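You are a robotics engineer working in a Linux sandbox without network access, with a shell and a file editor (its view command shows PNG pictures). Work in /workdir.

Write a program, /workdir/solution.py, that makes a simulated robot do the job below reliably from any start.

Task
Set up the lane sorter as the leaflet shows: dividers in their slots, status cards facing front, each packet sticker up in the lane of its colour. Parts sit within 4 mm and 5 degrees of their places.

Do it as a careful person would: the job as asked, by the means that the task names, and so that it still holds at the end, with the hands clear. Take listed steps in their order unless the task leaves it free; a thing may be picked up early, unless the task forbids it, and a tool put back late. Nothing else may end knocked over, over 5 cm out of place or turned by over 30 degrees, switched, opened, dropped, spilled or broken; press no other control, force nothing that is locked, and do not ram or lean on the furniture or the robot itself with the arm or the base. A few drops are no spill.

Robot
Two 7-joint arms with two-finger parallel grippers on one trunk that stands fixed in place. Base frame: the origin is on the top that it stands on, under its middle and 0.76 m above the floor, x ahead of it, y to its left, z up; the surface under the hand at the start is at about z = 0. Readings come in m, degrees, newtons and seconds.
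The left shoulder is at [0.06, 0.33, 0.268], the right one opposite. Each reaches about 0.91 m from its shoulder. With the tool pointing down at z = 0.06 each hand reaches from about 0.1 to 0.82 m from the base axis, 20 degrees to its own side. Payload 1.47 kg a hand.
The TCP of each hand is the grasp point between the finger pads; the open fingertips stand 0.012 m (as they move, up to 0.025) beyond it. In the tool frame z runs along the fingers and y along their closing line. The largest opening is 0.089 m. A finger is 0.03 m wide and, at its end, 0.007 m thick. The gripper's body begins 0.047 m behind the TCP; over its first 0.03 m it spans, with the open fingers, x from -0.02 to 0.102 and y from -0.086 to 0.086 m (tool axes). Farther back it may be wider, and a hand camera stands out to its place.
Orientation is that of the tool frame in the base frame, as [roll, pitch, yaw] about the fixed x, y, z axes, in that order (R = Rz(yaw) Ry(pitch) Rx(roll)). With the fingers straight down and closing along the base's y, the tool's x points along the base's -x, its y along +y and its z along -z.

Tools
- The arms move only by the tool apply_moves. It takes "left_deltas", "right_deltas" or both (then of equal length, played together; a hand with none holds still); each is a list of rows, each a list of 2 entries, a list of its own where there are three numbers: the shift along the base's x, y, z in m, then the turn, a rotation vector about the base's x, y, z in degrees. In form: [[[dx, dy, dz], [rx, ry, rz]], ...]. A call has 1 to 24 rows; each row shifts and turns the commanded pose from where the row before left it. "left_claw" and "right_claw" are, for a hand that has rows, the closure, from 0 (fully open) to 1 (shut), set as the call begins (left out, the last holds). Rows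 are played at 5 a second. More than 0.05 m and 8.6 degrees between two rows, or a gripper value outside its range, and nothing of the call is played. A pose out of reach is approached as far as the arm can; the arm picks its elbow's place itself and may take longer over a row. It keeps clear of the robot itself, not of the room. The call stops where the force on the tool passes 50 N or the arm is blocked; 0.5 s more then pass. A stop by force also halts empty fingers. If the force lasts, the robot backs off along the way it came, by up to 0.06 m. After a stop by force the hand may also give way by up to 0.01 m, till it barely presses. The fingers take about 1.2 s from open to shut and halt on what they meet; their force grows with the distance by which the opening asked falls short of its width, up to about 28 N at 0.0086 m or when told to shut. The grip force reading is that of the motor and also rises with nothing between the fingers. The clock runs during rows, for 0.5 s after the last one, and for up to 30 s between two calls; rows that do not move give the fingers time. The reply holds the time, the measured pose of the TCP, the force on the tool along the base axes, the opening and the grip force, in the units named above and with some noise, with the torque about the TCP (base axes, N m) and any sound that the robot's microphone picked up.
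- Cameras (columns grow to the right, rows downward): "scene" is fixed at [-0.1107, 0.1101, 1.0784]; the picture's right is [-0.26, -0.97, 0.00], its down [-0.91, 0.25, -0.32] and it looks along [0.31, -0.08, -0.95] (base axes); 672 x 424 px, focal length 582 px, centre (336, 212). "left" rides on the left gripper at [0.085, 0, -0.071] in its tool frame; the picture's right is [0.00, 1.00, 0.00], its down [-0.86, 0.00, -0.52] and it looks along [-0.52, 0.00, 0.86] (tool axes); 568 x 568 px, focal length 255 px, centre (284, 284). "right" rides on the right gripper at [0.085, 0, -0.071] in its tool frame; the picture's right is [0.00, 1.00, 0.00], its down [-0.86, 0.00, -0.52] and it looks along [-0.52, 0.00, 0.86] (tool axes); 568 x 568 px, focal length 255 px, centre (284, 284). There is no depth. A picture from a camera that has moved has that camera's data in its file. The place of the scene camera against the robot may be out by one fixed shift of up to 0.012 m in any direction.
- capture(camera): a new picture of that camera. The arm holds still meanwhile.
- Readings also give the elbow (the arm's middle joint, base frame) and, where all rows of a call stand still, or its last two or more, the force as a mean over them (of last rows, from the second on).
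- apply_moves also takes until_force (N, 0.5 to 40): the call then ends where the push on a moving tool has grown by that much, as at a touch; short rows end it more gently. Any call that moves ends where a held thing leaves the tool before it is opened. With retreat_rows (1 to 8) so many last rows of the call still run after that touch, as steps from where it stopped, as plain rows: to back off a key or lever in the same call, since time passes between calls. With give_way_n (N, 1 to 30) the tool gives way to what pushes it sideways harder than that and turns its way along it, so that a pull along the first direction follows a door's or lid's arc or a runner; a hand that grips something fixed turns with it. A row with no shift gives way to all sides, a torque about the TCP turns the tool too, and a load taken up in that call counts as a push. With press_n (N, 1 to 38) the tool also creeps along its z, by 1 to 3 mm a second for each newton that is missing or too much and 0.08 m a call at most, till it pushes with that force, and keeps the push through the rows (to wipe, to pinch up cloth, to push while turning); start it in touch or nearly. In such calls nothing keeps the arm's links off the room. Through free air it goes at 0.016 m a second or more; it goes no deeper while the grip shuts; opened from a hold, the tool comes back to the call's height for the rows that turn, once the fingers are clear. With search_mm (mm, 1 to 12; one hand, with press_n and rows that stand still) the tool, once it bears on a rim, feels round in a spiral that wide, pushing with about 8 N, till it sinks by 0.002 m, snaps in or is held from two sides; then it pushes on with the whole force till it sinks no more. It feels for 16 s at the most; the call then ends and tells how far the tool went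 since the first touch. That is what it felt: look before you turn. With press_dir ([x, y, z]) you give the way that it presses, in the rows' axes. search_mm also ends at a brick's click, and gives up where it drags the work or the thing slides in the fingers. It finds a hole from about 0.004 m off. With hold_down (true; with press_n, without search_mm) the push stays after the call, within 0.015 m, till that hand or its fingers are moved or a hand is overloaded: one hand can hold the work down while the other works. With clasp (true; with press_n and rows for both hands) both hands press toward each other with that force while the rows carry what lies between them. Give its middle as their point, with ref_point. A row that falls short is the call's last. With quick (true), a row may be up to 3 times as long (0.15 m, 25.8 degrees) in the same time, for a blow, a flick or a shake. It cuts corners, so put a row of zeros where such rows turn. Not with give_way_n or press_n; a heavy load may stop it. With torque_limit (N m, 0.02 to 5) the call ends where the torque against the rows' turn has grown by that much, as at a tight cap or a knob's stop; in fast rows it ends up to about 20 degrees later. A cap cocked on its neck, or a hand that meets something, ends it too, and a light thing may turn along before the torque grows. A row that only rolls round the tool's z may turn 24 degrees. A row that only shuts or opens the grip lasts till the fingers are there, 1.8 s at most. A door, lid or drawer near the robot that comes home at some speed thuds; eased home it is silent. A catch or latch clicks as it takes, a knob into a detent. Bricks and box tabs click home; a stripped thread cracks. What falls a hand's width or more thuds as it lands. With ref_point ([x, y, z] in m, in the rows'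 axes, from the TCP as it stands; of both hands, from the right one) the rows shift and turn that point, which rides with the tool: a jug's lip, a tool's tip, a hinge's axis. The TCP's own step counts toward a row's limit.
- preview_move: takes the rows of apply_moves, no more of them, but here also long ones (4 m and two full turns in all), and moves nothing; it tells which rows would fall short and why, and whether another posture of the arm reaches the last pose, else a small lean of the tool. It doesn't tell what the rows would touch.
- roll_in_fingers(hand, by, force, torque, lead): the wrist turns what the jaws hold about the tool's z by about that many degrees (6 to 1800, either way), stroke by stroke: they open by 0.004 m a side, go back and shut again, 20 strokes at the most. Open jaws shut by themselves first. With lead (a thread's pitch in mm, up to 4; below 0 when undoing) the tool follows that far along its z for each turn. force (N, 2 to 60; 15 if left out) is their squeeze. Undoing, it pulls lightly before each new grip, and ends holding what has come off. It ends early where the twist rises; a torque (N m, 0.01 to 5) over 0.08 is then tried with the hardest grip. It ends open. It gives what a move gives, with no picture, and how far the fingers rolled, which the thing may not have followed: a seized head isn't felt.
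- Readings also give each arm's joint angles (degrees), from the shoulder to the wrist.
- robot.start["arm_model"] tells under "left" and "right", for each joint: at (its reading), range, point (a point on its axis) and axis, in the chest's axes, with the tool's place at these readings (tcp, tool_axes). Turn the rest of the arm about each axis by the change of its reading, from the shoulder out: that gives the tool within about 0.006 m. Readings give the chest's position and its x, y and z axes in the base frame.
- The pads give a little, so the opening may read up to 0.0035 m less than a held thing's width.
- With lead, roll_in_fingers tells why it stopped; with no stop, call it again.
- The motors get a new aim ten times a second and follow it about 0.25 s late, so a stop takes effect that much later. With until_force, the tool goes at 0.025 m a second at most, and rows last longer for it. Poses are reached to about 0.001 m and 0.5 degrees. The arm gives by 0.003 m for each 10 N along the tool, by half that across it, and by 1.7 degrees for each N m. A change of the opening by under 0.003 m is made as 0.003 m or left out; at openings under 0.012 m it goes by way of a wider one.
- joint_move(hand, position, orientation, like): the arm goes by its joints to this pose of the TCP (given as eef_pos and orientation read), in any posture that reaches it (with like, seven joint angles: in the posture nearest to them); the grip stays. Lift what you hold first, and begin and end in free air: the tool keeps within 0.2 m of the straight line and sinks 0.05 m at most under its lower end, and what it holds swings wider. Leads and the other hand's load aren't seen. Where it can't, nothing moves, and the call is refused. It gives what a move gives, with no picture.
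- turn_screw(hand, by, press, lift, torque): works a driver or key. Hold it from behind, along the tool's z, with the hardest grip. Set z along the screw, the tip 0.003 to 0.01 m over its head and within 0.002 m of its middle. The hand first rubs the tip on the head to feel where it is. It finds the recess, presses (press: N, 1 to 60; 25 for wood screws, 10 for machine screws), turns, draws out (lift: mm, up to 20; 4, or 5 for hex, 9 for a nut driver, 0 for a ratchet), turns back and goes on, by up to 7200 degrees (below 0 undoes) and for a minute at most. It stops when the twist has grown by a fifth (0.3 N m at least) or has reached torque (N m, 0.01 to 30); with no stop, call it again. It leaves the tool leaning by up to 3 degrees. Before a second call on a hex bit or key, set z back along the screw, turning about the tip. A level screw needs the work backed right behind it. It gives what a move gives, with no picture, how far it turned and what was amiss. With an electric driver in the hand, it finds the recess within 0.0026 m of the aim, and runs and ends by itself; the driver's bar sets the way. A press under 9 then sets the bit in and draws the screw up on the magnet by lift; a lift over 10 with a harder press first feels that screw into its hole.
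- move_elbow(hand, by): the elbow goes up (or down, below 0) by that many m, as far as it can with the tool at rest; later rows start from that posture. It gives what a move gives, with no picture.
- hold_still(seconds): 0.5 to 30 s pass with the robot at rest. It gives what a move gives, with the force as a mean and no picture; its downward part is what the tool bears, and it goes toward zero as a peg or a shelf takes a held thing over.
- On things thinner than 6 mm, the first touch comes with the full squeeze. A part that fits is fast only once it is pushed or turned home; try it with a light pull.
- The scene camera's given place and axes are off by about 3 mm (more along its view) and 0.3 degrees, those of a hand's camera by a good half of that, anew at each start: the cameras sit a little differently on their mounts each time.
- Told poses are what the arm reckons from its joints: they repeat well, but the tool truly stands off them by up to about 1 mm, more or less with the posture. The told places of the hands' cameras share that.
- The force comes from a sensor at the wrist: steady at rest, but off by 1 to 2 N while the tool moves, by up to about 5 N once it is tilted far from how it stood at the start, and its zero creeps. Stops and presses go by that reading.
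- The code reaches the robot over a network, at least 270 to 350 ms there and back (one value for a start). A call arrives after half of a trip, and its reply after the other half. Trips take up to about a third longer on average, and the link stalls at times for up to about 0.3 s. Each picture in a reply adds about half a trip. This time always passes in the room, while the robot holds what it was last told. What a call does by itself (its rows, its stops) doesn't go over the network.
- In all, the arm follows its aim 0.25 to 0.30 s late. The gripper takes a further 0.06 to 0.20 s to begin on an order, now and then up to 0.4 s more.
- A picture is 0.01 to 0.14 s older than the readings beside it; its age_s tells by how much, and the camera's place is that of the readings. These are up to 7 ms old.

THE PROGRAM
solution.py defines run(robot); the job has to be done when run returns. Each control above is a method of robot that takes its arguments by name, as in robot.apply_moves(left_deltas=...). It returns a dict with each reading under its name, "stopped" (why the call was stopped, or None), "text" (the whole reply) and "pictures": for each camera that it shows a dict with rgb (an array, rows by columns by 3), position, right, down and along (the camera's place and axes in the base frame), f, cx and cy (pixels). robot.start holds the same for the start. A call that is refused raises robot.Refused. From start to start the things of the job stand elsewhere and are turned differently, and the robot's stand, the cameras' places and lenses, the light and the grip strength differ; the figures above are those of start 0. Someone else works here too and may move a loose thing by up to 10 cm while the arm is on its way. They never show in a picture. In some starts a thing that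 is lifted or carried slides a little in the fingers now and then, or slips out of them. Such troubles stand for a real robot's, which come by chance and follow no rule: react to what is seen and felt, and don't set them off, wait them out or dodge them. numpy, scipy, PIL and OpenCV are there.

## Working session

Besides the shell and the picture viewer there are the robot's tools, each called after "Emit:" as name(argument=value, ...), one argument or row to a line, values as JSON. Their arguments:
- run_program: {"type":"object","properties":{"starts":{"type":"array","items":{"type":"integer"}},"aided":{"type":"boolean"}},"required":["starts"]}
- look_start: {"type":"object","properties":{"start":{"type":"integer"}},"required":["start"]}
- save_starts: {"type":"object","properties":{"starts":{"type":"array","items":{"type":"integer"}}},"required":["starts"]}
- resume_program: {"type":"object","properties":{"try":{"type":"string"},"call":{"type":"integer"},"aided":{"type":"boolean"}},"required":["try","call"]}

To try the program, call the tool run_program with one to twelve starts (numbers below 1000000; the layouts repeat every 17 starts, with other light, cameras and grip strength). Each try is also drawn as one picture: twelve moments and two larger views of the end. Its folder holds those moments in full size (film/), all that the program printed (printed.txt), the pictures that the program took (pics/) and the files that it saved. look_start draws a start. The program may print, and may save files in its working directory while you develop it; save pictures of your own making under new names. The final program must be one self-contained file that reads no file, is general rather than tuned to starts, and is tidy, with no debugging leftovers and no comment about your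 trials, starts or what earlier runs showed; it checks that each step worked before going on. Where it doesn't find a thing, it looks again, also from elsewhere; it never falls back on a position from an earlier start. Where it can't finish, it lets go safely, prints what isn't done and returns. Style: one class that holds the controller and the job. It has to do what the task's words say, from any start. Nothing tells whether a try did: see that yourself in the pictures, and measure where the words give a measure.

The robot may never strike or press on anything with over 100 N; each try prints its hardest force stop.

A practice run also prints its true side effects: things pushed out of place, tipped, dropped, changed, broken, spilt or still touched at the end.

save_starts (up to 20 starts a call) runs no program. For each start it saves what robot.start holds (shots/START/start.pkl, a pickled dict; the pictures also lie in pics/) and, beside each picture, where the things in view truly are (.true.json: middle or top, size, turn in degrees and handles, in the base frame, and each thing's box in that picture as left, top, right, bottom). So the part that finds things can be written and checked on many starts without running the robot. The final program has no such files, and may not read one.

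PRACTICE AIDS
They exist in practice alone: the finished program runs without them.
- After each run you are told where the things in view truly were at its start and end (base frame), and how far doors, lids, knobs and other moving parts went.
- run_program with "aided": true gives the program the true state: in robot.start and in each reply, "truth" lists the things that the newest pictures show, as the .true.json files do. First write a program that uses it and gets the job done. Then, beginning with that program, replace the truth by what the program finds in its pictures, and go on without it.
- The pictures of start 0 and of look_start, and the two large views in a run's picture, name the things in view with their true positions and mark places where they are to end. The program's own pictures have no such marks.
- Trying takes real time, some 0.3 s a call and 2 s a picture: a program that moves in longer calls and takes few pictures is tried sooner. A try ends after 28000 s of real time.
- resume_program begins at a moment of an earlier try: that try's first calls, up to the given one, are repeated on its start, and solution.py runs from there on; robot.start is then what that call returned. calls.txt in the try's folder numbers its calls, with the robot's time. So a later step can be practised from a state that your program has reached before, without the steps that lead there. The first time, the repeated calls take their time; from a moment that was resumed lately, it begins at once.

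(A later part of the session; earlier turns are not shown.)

View /workdir/view/m2.png

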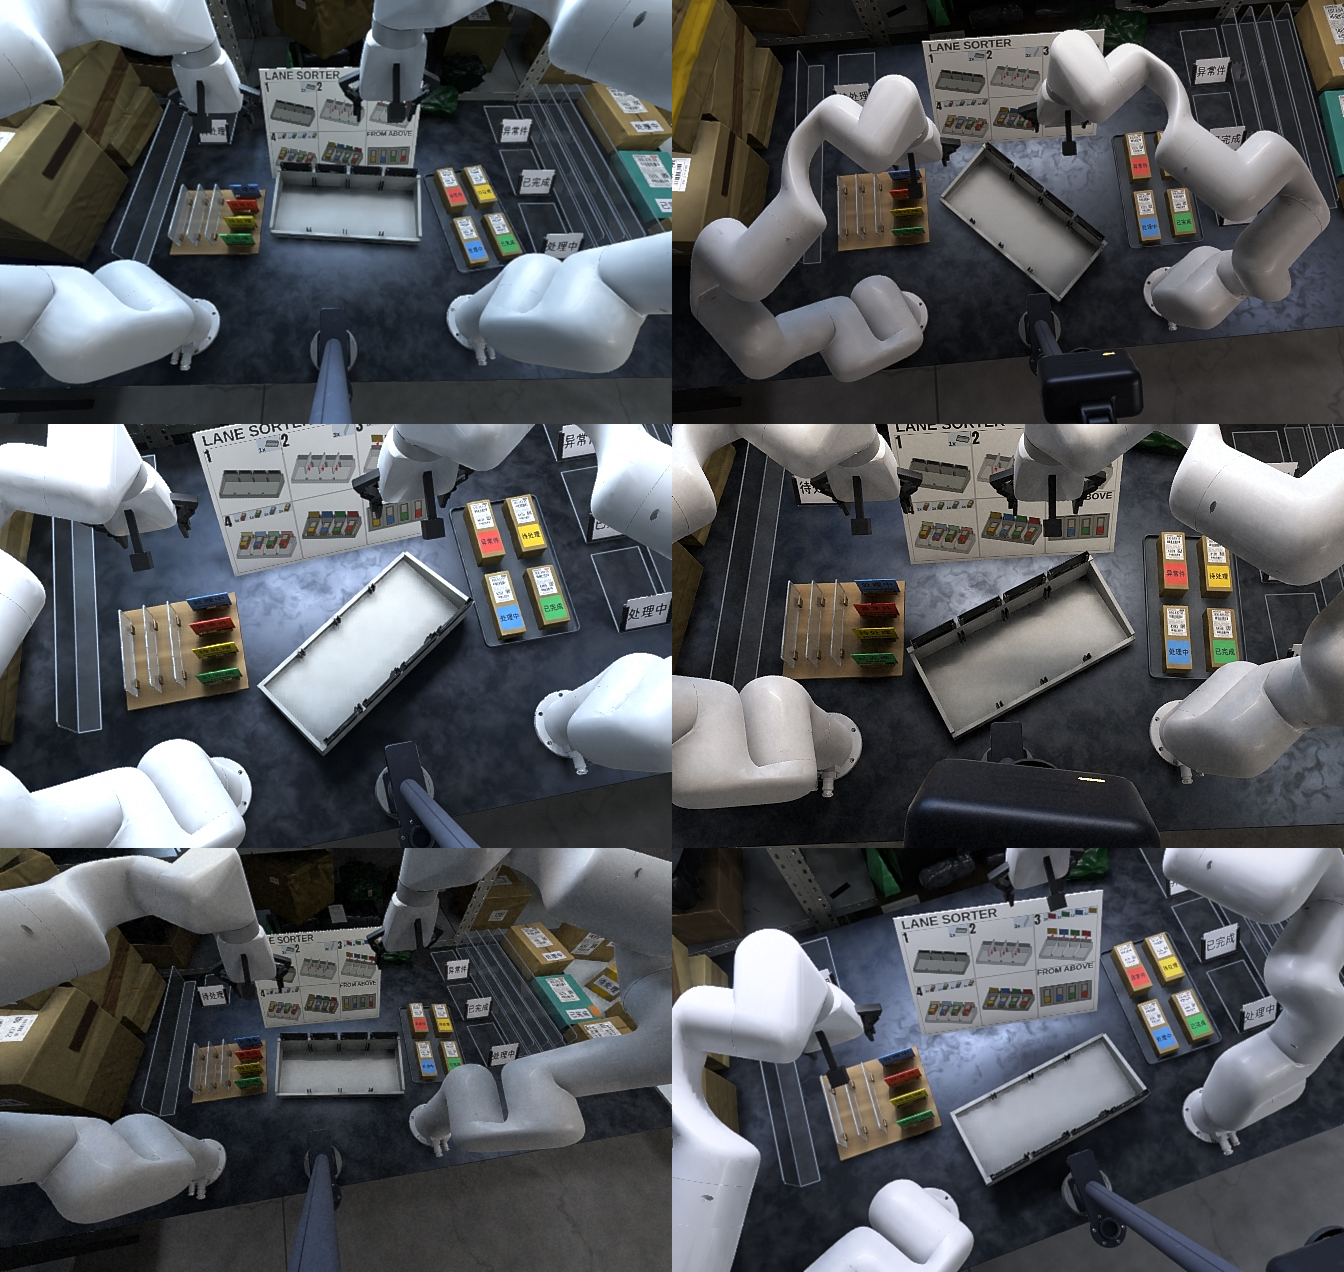

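View /workdir/view/m3.png

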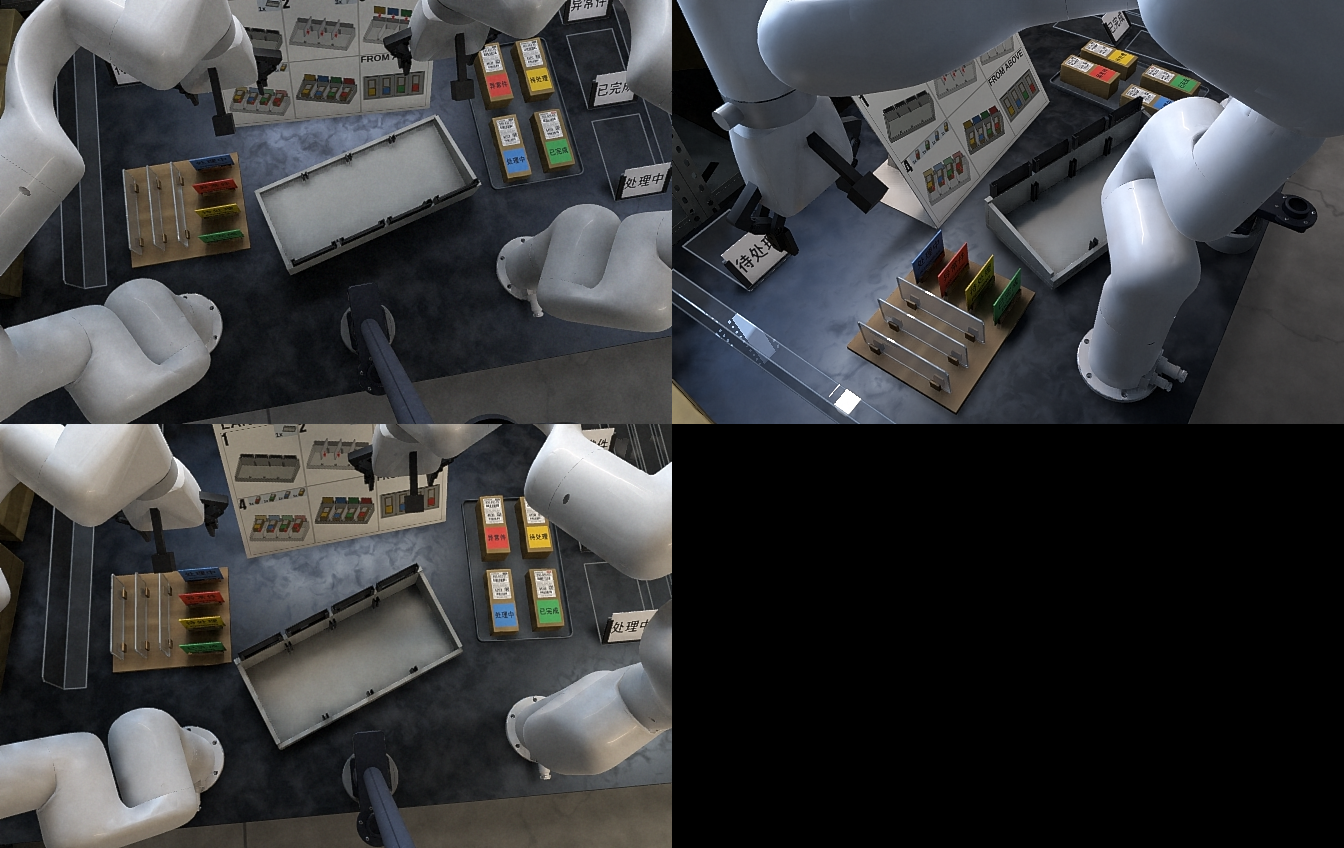

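```bash
cd /workdir; mkdir -p dev; cat > dev/explib.py <<'E'
import numpy as np, pickle, json
from scipy.spatial.transform import Rotation as Rot
from PIL import Image
CAM=np.array([0.085,0,-0.071])
def Rz(a): return Rot.from_euler('z',a,degrees=True).as_matrix()
def Ry(a): return Rot.from_euler('y',a,degrees=True).as_matrix()
def Rx(a): return Rot.from_euler('x',a,degrees=True).as_matrix()
DOWN=np.diag([-1.,1,-1])
def ori(yaw=0,pitch=0,roll=0): return Rz(yaw)@Rx(roll)@Ry(pitch)@DOWN
class X:
    def __init__(s,robot):
        s.r=robot; s.last=robot.start; s.n=0; s.shots=[]
        s.cmd={h:s.pose(h) for h in('left','right')}
    def pose(s,h):
        return np.array(s.last[h+'_eef_pos']),Rot.from_euler('xyz',s.last[h+'_orientation'],degrees=True).as_matrix()
    def go(s,h,p,R=None,step=0.04,**kw):
        p0,R0=s.pose(h); p=np.array(p,float)
        if R is None: R=R0
        rv=Rot.from_matrix(R@R0.T).as_rotvec(degrees=True)
        n=int(max(1,np.ceil(np.linalg.norm(p-p0)/step),np.ceil(np.linalg.norm(rv)/8)))
        rows=[[((p-p0)/n).tolist(),(rv/n).tolist()]]*n
        while rows:
            s.last=s.r.apply_moves(**{h+'_deltas':rows[:24]},**kw); rows=rows[24:]
            if s.last['stopped']: print('STOP',s.last['stopped']); break
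        p1,R1=s.pose(h)
        print(h,'t',s.last['time_s'],'err',np.round((p1-p)*1000,1),np.round(Rot.from_matrix(R1@R.T).as_rotvec(degrees=True),2),'q',s.last[h+'_joint angles'],'pics',list(s.last.get('pictures',{})))
        return s.last
    def cam(s,h,c,R,**kw):
        return s.go(h,np.array(c)-R@CAM,R,**kw)
    def snap(s,h,name):
        r=s.r.capture(camera=h); pic=r['pictures'][h]
        s.shots.append((name,h,pic,{k:v for k,v in r.items() if k!='pictures'}))
        return r
    def save(s):
        pickle.dump(s.shots,open('shots.pkl','wb'))
E
cat dev/explib.py > solution.py; cat >> solution.py <<'E'
def run(robot):
    x=X(robot)
    print(robot.start.get('truth'))
    r=x.go('left',[0.35,0.38,0.30]); print(r['text'])
    r=x.go('right',[0.378,-0.04,0.33])
    x.cam('right',[0.30,-0.04,0.33],ori(0,-20)); r=x.snap('right','leaf'); print(r['text']); print(r.keys())
    x.cam('right',[0.36,-0.12,0.21],ori(0,-25)); x.snap('right','leaf')
    x.cam('right',[0.36,0.03,0.21],ori(0,-25)); x.snap('right','leaf')
    x.cam('right',[0.36,-0.04,0.33],ori(0,-25)); x.snap('right','leaf')
    x.cam('right',[0.16,-0.02,0.30],ori(0,0)); x.snap('right','base')
    x.cam('right',[0.16,-0.07,0.22],ori(0,0)); x.snap('right','base')
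    x.cam('right',[0.24,-0.07,0.22],ori(0,0)); x.snap('right','base')
    x.cam('right',[0.27,-0.07,0.21],ori(0,0)); x.snap('right','base')
    x.cam('right',[0.20,-0.2,0.25],ori(90,0)); x.snap('right','base')
    x.cam('right',[0.20,-0.1,0.18],ori(90,0)); x.snap('right','base')
    x.go('right',[0.3,-0.3,0.3],ori(0,0)); 
    x.cam('right',[0.22,-0.38,0.22],ori(0,0)); x.snap('right','pack')
    x.cam('left',[0.22,0.33,0.22],ori(0,0)); x.snap('left','rack')
    x.cam('left',[0.16,0.25,0.17],ori(0,0)); x.snap('left','rack')
    x.cam('left',[0.30,0.50,0.22],ori(-90,0)); x.snap('left','rack')
    x.cam('left',[0.30,0.50,0.19],ori(-90,0)); x.snap('left','rack')
    x.snap('scene','scene')
    x.save()
E
```

```text
(no output)
```

Emit:
run_program(
  starts=[0],
  aided=true,
)

```text
start 0: the program ran to its end; ended at 41 s after 34 calls; force stops 0; side effects: none; picture: runs/003_start0/film.png
truly, at the start (base frame, m): lane sorter base middle [0.199, -0.021, 0.053], turned -92.0 degrees; short lane divider middle [0.301, 0.411, 0.042], turned -90.0 degrees; short lane divider middle [0.3, 0.366, 0.042], turned -90.0 degrees; short lane divider middle [0.3, 0.321, 0.042], turned -90.0 degrees; yellow status card middle [0.275, 0.248, 0.039], turned -90.0 degrees; blue status card middle [0.375, 0.247, 0.039], turned -90.0 degrees; green status card middle [0.225, 0.248, 0.039], turned -90.0 degrees; red status card middle [0.325, 0.247, 0.039], turned -90.0 degrees; yellow-stickered packet middle [0.404, -0.418, 0.024], turned -83.0 degrees; blue-stickered packet middle [0.238, -0.353, 0.02], turned -83.0 degrees; green-stickered packet middle [0.249, -0.438, 0.022], turned -83.0 degrees; red-stickered packet middle [0.393, -0.333, 0.027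], turned -83.0 degrees; lane sorter leaflet middle [0.504, -0.038, 0.133], turned -92.0 degrees; divider rack middle [0.3, 0.316, 0.014], turned -90.0 degrees; status card middle [0.602, 0.378, 0.033], turned -91.0 degrees; left end divider middle [0.445, 0.494, 0.045], turned -91.0 degrees
truly, at the end (base frame, m): lane sorter base middle [0.199, -0.021, 0.053], turned -92.0 degrees; short lane divider middle [0.301, 0.411, 0.042], turned -90.0 degrees; short lane divider middle [0.3, 0.366, 0.042], turned -90.0 degrees; short lane divider middle [0.3, 0.321, 0.042], turned -90.0 degrees; yellow status card middle [0.275, 0.248, 0.039], turned -90.0 degrees; blue status card middle [0.375, 0.247, 0.039], turned -90.0 degrees; green status card middle [0.225, 0.248, 0.039], turned -90.0 degrees; red status card middle [0.325, 0.247, 0.039], turned -90.0 degrees; yellow-stickered packet middle [0.404, -0.418, 0.024], turned -83.0 degrees; blue-stickered packet middle [0.238, -0.353, 0.02], turned -83.0 degrees; green-stickered packet middle [0.249, -0.438, 0.022], turned -83.0 degrees; red-stickered packet middle [0.393, -0.333, 0.027], turned -83.0 degrees; divider rack middle [0.3, 0.316, 0.014], turned -90.0 degrees; packet tray middle [0.321, -0.385, 0.007], turned -83.0 degrees; status card middle [0.388, -0.585, 0.033], turned -90.0 degrees; left end divider middle [0.445, 0.494, 0.045], turned -91.0 degrees

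right_eef_pos: [0.3779, -0.0994, 0.3156]
right_orientation: [180.0, -0.1, -179.9]
right_force: [0.1, 0.0, 0.1]
right_wrist_torque: [0.0, 0.02, 0.0]
right_finger_gap: 0.0887
right_grasp_force: 0.2
right_joint angles: [53.7, -17.4, -15.2, 119.6, -4.6, 77.3, -139.9]
right_elbow: [0.0481, -0.3699, 0.5632]
left joints allow a turn about the tool's z of: [70.0, -360.0]
chest position: [0.0, 0.0, 0.2682]
chest axes: [[1.0, 0.0001, 0.0], [-0.0001, 1.0, 0.0], [0.0, 0.0, 1.0]]
right t 2.7 err [0.3 0.4 0.8] [-0.1 -0.1 -0.1] q [55.8, -9.6, -12.1, 110.1, -2.1, 79.4, -135.8] pics []
right t 4.2 err [ 0.  -0.4 -0.1] [ 0.09 -0.1  -0.17] q [53.8, -16.3, -6.9, 127.8, -20.0, 56.0, -123.4] pics []
taken
dict_keys(['stopped', 'text', 'taken', 'truth', 'pictures'])
right t 6.3 err [-0.2  0.  -1.3] [-0.18  0.1   0.22] q [44.7, -10.4, -14.8, 143.5, -32.3, 28.4, -124.4] pics []
right t 8.5 err [0.2 0.6 0. ] [ 0.09  0.1  -0.06] q [51.1, 7.1, -5.1, 122.5, -29.6, 36.3, -111.9] pics []
right t 10.8 err [ 0.4 -1.1  0.9] [0.27 0.1  0.13] q [48.0, -10.1, -6.4, 122.4, -22.4, 50.4, -126.8] pics []
right t 13.5 err [-1.  -0.1 -1. ] [ 0.  -0.2  0.1] q [61.2, -21.1, -1.6, 137.9, -0.9, 63.1, -120.1] pics []
right t 15.6 err [0.9 0.9 0.5] [-0.3  0.1  0.1] q [58.9, -23.1, -4.4, 153.2, -2.3, 50.2, -123.7] pics []
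right t 17.3 err [ 0.2 -0.8  0.2] [0.1 0.3 0.1] q [55.3, -12.7, -10.9, 144.1, -2.8, 48.7, -133.6] pics []
right t 18.9 err [-0.4 -0.2  0.2] [-0.  -0.3 -0.4] q [54.1, -7.6, -12.5, 140.9, -2.5, 46.3, -136.1] pics []
right t 22.6 err [-0.4  1.5 -0.3] [-0.1 -0.2  0.4] q [111.8, -61.6, -46.9, 157.2, -41.2, 78.2, -175.4] pics []
right t 24.8 err [ 0.6 -0.6 -0.2] [-0.3  0.1 -0.4] q [141.9, -46.0, -74.8, 147.7, -52.3, 61.1, -164.0] pics []
right t 28.5 err [-0.1 -0.8 -0.1] [ 0.  -0.3 -0. ] q [76.3, -70.5, -36.2, 140.3, -35.1, 103.1, -126.5] pics []
right t 30.4 err [-0.4  1.5 -0.4] [0.1 0.  0.2] q [60.7, -87.2, -59.2, 158.8, -59.9, 97.9, -137.7] pics []
left t 32.8 err [-0.3  0.2 -0.6] [-0.   0.1  0.1] q [47.0, -58.3, -45.9, 163.1, -40.3, 70.8, -145.7] pics []
left t 34.7 err [-0.1  0.8  0.3] [ 0.2 -0.1  0.1] q [52.1, -57.9, -37.9, 176.3, -36.8, 60.9, -130.3] pics []
STOP stopped in row 9 (left hand): the arm was blocked; the commanded pose is now the measured one
left t 37.9 err [-22.9 -69.1 -19.4] [-1.12 -0.49 37.7 ] q [70.8, -110.6, -60.3, 164.8, -66.6, 116.3, -176.4] pics []
left t 39.5 err [-22.8 -68.   10.6] [-1.13 -0.48 36.7 ] q [74.2, -116.0, -59.6, 164.2, -67.9, 121.8, -175.6] pics []
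```

```bash
cd /workdir; ls runs/003_start0 runs/003_start0/pics | head -80; head -c 5000 runs/003_start0/printed.txt; cat runs/003_start0/calls.txt | head -10
```

```text
runs/003_start0:
calls.txt
film
film.png
pics
printed.txt
shots.pkl
solution.py

runs/003_start0/pics:
000_left.json
000_left.png
000_right.json
000_right.png
000_scene.json
000_scene.png
004_right.json
004_right.png
007_right.json
007_right.png
009_right.json
009_right.png
011_right.json
011_right.png
014_right.json
014_right.png
016_right.json
016_right.png
018_right.json
018_right.png
021_right.json
021_right.png
023_right.json
023_right.png
026_right.json
026_right.png
030_right.json
030_right.png
032_left.json
032_left.png
034_left.json
034_left.png
037_left.json
037_left.png
039_left.json
039_left.png
040_scene.json
040_scene.png
[{'name': 'lane sorter base', 'centre': [0.199, -0.021, 0.053], 'size': [0.396, 0.178, 0.105], 'yaw': -92.0, 'tilt': 0, 'foot_top_z': [0.0, 0.105]}, {'name': 'short lane divider', 'centre': [0.301, 0.411, 0.042], 'size': [0.003, 0.158, 0.065], 'yaw': -90.0, 'tilt': 0, 'foot_top_z': [0.009, 0.074]}, {'name': 'short lane divider', 'centre': [0.3, 0.366, 0.042], 'size': [0.003, 0.158, 0.065], 'yaw': -90.0, 'tilt': 0, 'foot_top_z': [0.009, 0.074]}, {'name': 'short lane divider', 'centre': [0.3, 0.321, 0.042], 'size': [0.003, 0.158, 0.065], 'yaw': -90.0, 'tilt': 0, 'foot_top_z': [0.009, 0.074]}, {'name': 'yellow status card', 'centre': [0.275, 0.248, 0.039], 'size': [0.078, 0.002, 0.06], 'yaw': -90.0, 'tilt': 0, 'foot_top_z': [0.009, 0.069]}, {'name': 'blue status card', 'centre': [0.375, 0.247, 0.039], 'size': [0.078, 0.002, 0.06], 'yaw': -90.0, 'tilt': 0, 'foot_top_z': [0.009, 0.069]}, {'name': 'green status card', 'centre': [0.225, 0.248, 0.039], 'size': [0.078, 0.002, 0.06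], 'yaw': -90.0, 'tilt': 0, 'foot_top_z': [0.009, 0.069]}, {'name': 'red status card', 'centre': [0.325, 0.247, 0.039], 'size': [0.078, 0.002, 0.06], 'yaw': -90.0, 'tilt': 0, 'foot_top_z': [0.009, 0.069]}, {'name': 'yellow-stickered packet', 'centre': [0.404, -0.418, 0.024], 'size': [0.052, 0.124, 0.04], 'yaw': -83.0, 'tilt': 0, 'foot_top_z': [0.004, 0.044]}, {'name': 'blue-stickered packet', 'centre': [0.238, -0.353, 0.02], 'size': [0.05, 0.13, 0.031], 'yaw': -83.0, 'tilt': 0, 'foot_top_z': [0.004, 0.035]}, {'name': 'green-stickered packet', 'centre': [0.249, -0.438, 0.022], 'size': [0.054, 0.12, 0.035], 'yaw': -83.0, 'tilt': 0, 'foot_top_z': [0.004, 0.039]}, {'name': 'red-stickered packet', 'centre': [0.393, -0.333, 0.027], 'size': [0.048, 0.126, 0.046], 'yaw': -83.0, 'tilt': 0, 'foot_top_z': [0.004, 0.05]}, {'name': 'lane sorter leaflet', 'centre': [0.504, -0.038, 0.133], 'size': [0.42, 0.193, 0.265], 'yaw': -92.0, 'tilt': 0, 'foot_top_z': [0.0, 0.265]}, {'name': 'divider rack', 'centre': [0.3, 0.316, 0.014], 'size': [0.23, 0.2, 0.027], 'yaw': -90.0, 'tilt': 0, 'foot_top_z': [0.0, 0.027]}, {'name': 'status card', 'centre': [0.602, 0.378, 0.033], 'size': [0.09, 0.068, 0.001], 'yaw': -91.0, 'tilt': 52, 'foot_top_z': [0.006, 0.06]}, {'name': 'left end divider', 'centre': [0.445, 0.494, 0.045], 'size': [0.045, 0.56, 0.09], 'yaw': -91.0, 'tilt': 0, 'foot_top_z': [0.0, 0.09]}]
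left t 1.5 err [-0.2 -0.2  0.2] [-0.1 -0.1 -0. ] q [51.5, -53.9, -39.8, 135.1, -31.1, 91.1, -155.3] pics []
time_s: 1.5
left_eef_pos: [0.3498, 0.3798, 0.3002]
left_orientation: [-179.9, 0.1, -179.9]
left_force: [0.1, -0.1, -0.1]
left_wrist_torque: [0.01, 0.01, 0.0]
left_finger_gap: 0.0887
left_grasp_force: 0.1
left_joint angles: [51.5, -53.9, -39.8, 135.1, -31.1, 91.1, -155.3]
left_elbow: [-0.0461, 0.518, 0.473]
right_eef_pos: [0.3779, -0.0994, 0.3156]
right_orientation: [180.0, -0.1, -179.9]
right_force: [0.1, 0.0, 0.1]
right_wrist_torque: [0.0, 0.02, 0.0]
right_finger_gap: 0.0887
right_grasp_force: 0.2
right_joint angles: [53.7, -17.4, -15.2, 119.6, -4.6, 77.3, -139.9]
right_elbow: [0.0481, -0.3699, 0.5632]
left joints allow a turn about the tool's z of: [70.0, -360.0]
chest position: [0.0, 0.0, 0.2682]
chest axes: [[1.0, 0.0001, 0.0], [-0.0001, 1.0, 0.0], [0.0, 0.0, 1.0]]
right t 2.7 err [0.3 0.4 0.8] [-0.1 -0.1 -0.1] q [55.8, -9.6, -12.1, 110.1, -2.1, 79.4, -135.8] pics []
right t 4.2 err [ 0.  -0.4 -0.1] [ 0.09 -0.1  -0.17] q [53.8, -16.3, -6.9, 127.8, -20.0, 56.0, -123.4] pics []
taken
dict_keys(['stopped', 'text', 'taken', 'truth', 'pictures'])
right t 6.3 err [-0.2  0.  -1.3] [-0.18  0.1   0.22] q [44.7, -10.4, -14.8, 143.5, -32.3, 28.4, -124.4] pics []
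right t 8.5 err [0.2 0.6 0. ] [ 0.09  0.1  -0.06] q [51.1, 7.1, -5.1, 122.5, -29.6, 36.3, -111.9] pics []
right t 10.8 err [ 0.4 -1.1  0.9] [0.27 0.1  0.13] q [48.0, -10.1, -6.4, 122.4, -22.4, 50.4, -126.8] pics []
right t 13.5 err [-1.  -0.1 -1. ] [ 0.  -0.2  0.1] q [61.2, -21.1, -1.6, 137.9, -0.9, 63.1, -120.1] pics []
right t 15.6 err [0.9 0.9 0.5] [-0.3  0.1  0.1] q [58.9, -23.1, -4.4, 153.2, -2.3, 50.2, -123.7] pics []
right t 17.3 err [ 0.2 -0.8  0.2] [0.1 0.3 0.1] q [55.3, -12.7, -10.9, 144.1, -2.8, 48.7, -133.6] pics []
right t 18.9 err [-0.4 -0.2  0.2] [-0.  -0.3 -0.4] q [54.1, -7.6, -12.5, 140.9, -2.5, 46.3, -136.1] pics []
right t 22.6 err [-0.4  1.5 -0.3] [-0.1 -0.2  0.4] q [111.8, -61.6, -46.9, 157.2, -41.2, 78.2, -175.4] pics []
right t 24.8 err [ 0.6 -0.6 -0.2] [-0.3  0.1 -0.4] q [141.9, -46.0, -74.8, 147.7, -52.3, 61.1, -164.0] pics []
right t 28.5 err [-0.1 -0.8 -0.1] [ 0.  -0.3 -0. ] q [76.3, -70.5, -36.2, 140.3, -35.1, 103.1, -126.5] pics []
right t 30.4 err [-0.4  1.5 -0.4] [0.1 0.  0.2] q [60.7, -87.2, -59.2, 158.8, -59.9, 97.9, -137.7] pics []
left t 32.8 err [-0.3  0.2 -0.6] [-0.   0.1  0.1] q [47.0, -58.3, -45.9, 163.1, -40.3, 70.8, -145.7] pics []
left t 34.7 err [-0.1  0.8  0.3] [ 0.2 -0.1  0.1] q [52.1, -57.9, -37.9, 176.3, -36.8, 60.9, -130.3] pics []
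STOP stopped in row 9 (left hand): 1 1.5 s apply_moves
2 2.7 s apply_moves
3 4.2 s apply_moves
4 4.5 s capture
5 6.3 s apply_moves
6 6.7 s capture
7 8.5 s apply_moves
8 8.8 s capture
9 10.8 s apply_moves
10 11.1 s capture
```

View /workdir/runs/003_start0/film.png

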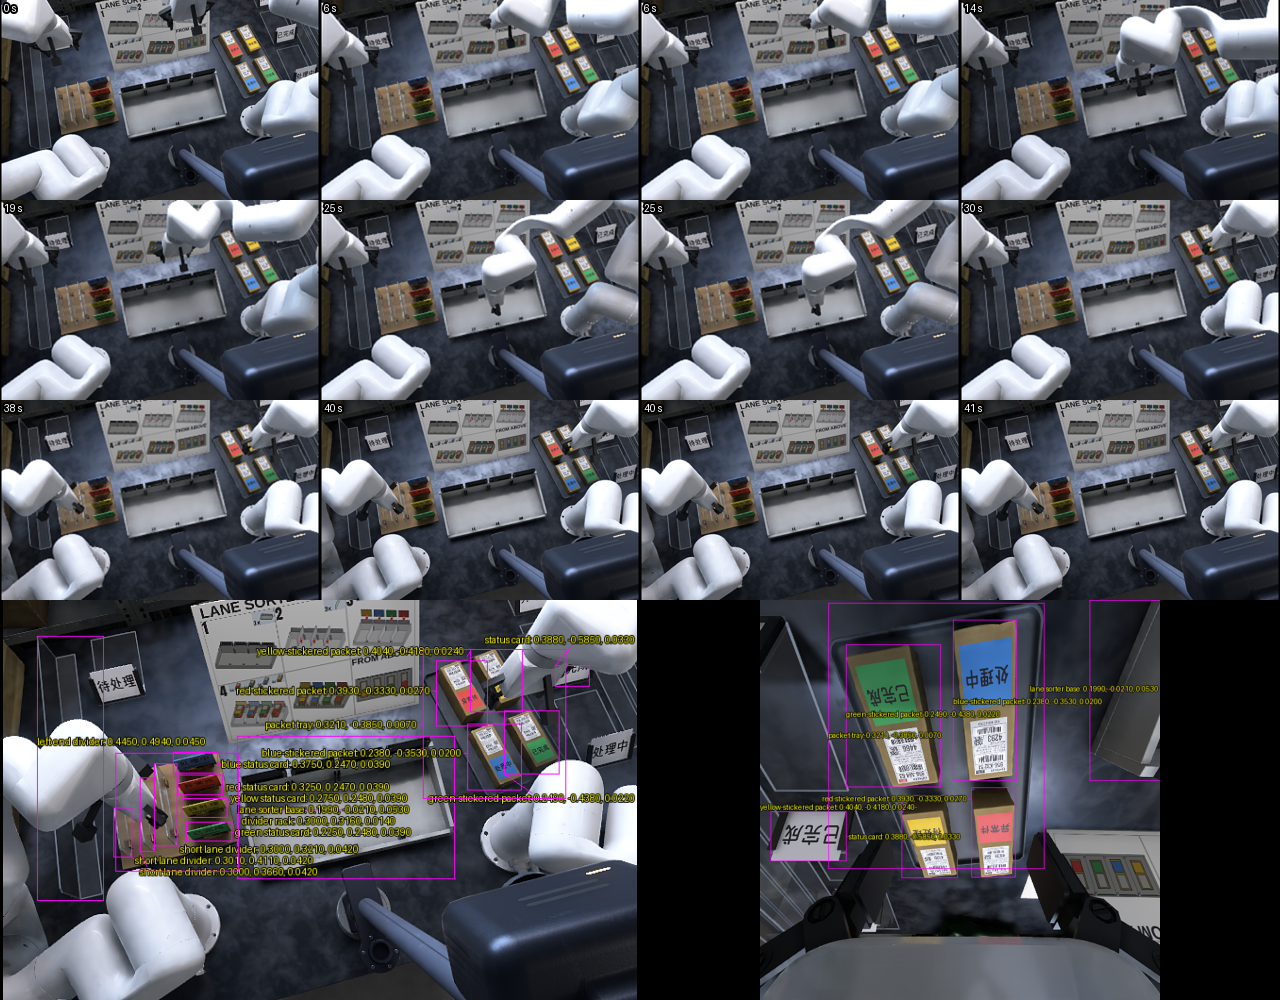

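```bash
cd /workdir; cat > dev/mont.py <<'E'
import sys
from PIL import Image
def mont(files,out,cols=2,scale=1.0,rot=True):
    ims=[Image.open(f).convert('RGB') for f in files]
    ims=[(im.rotate(180) if rot and im.size[0]==im.size[1] else im) for im in ims]
    ims=[im.resize((int(im.size[0]*scale),int(im.size[1]*scale)),Image.LANCZOS) for im in ims]
    w=max(i.size[0] for i in ims); h=max(i.size[1] for i in ims)
    W=Image.new('RGB',(w*cols,h*((len(ims)+cols-1)//cols)))
    for k,im in enumerate(ims): W.paste(im,((k%cols)*w,(k//cols)*h))
    W.save(out)
if __name__=='__main__':
    mont(sys.argv[4:],sys.argv[1],int(sys.argv[2]),float(sys.argv[3]))
E
P=runs/003_start0/pics; python3 dev/mont.py view/a.png 2 1.4 $P/004_right.png $P/007_right.png $P/009_right.png $P/011_right.png;  python3 dev/mont.py view/b.png 2 1.4 $P/016_right.png $P/021_right.png $P/023_right.png $P/026_right.png; python3 dev/mont.py view/c.png 2 1.4 $P/032_left.png $P/034_left.png $P/037_left.png $P/039_left.png
```

```text
(no output)
```

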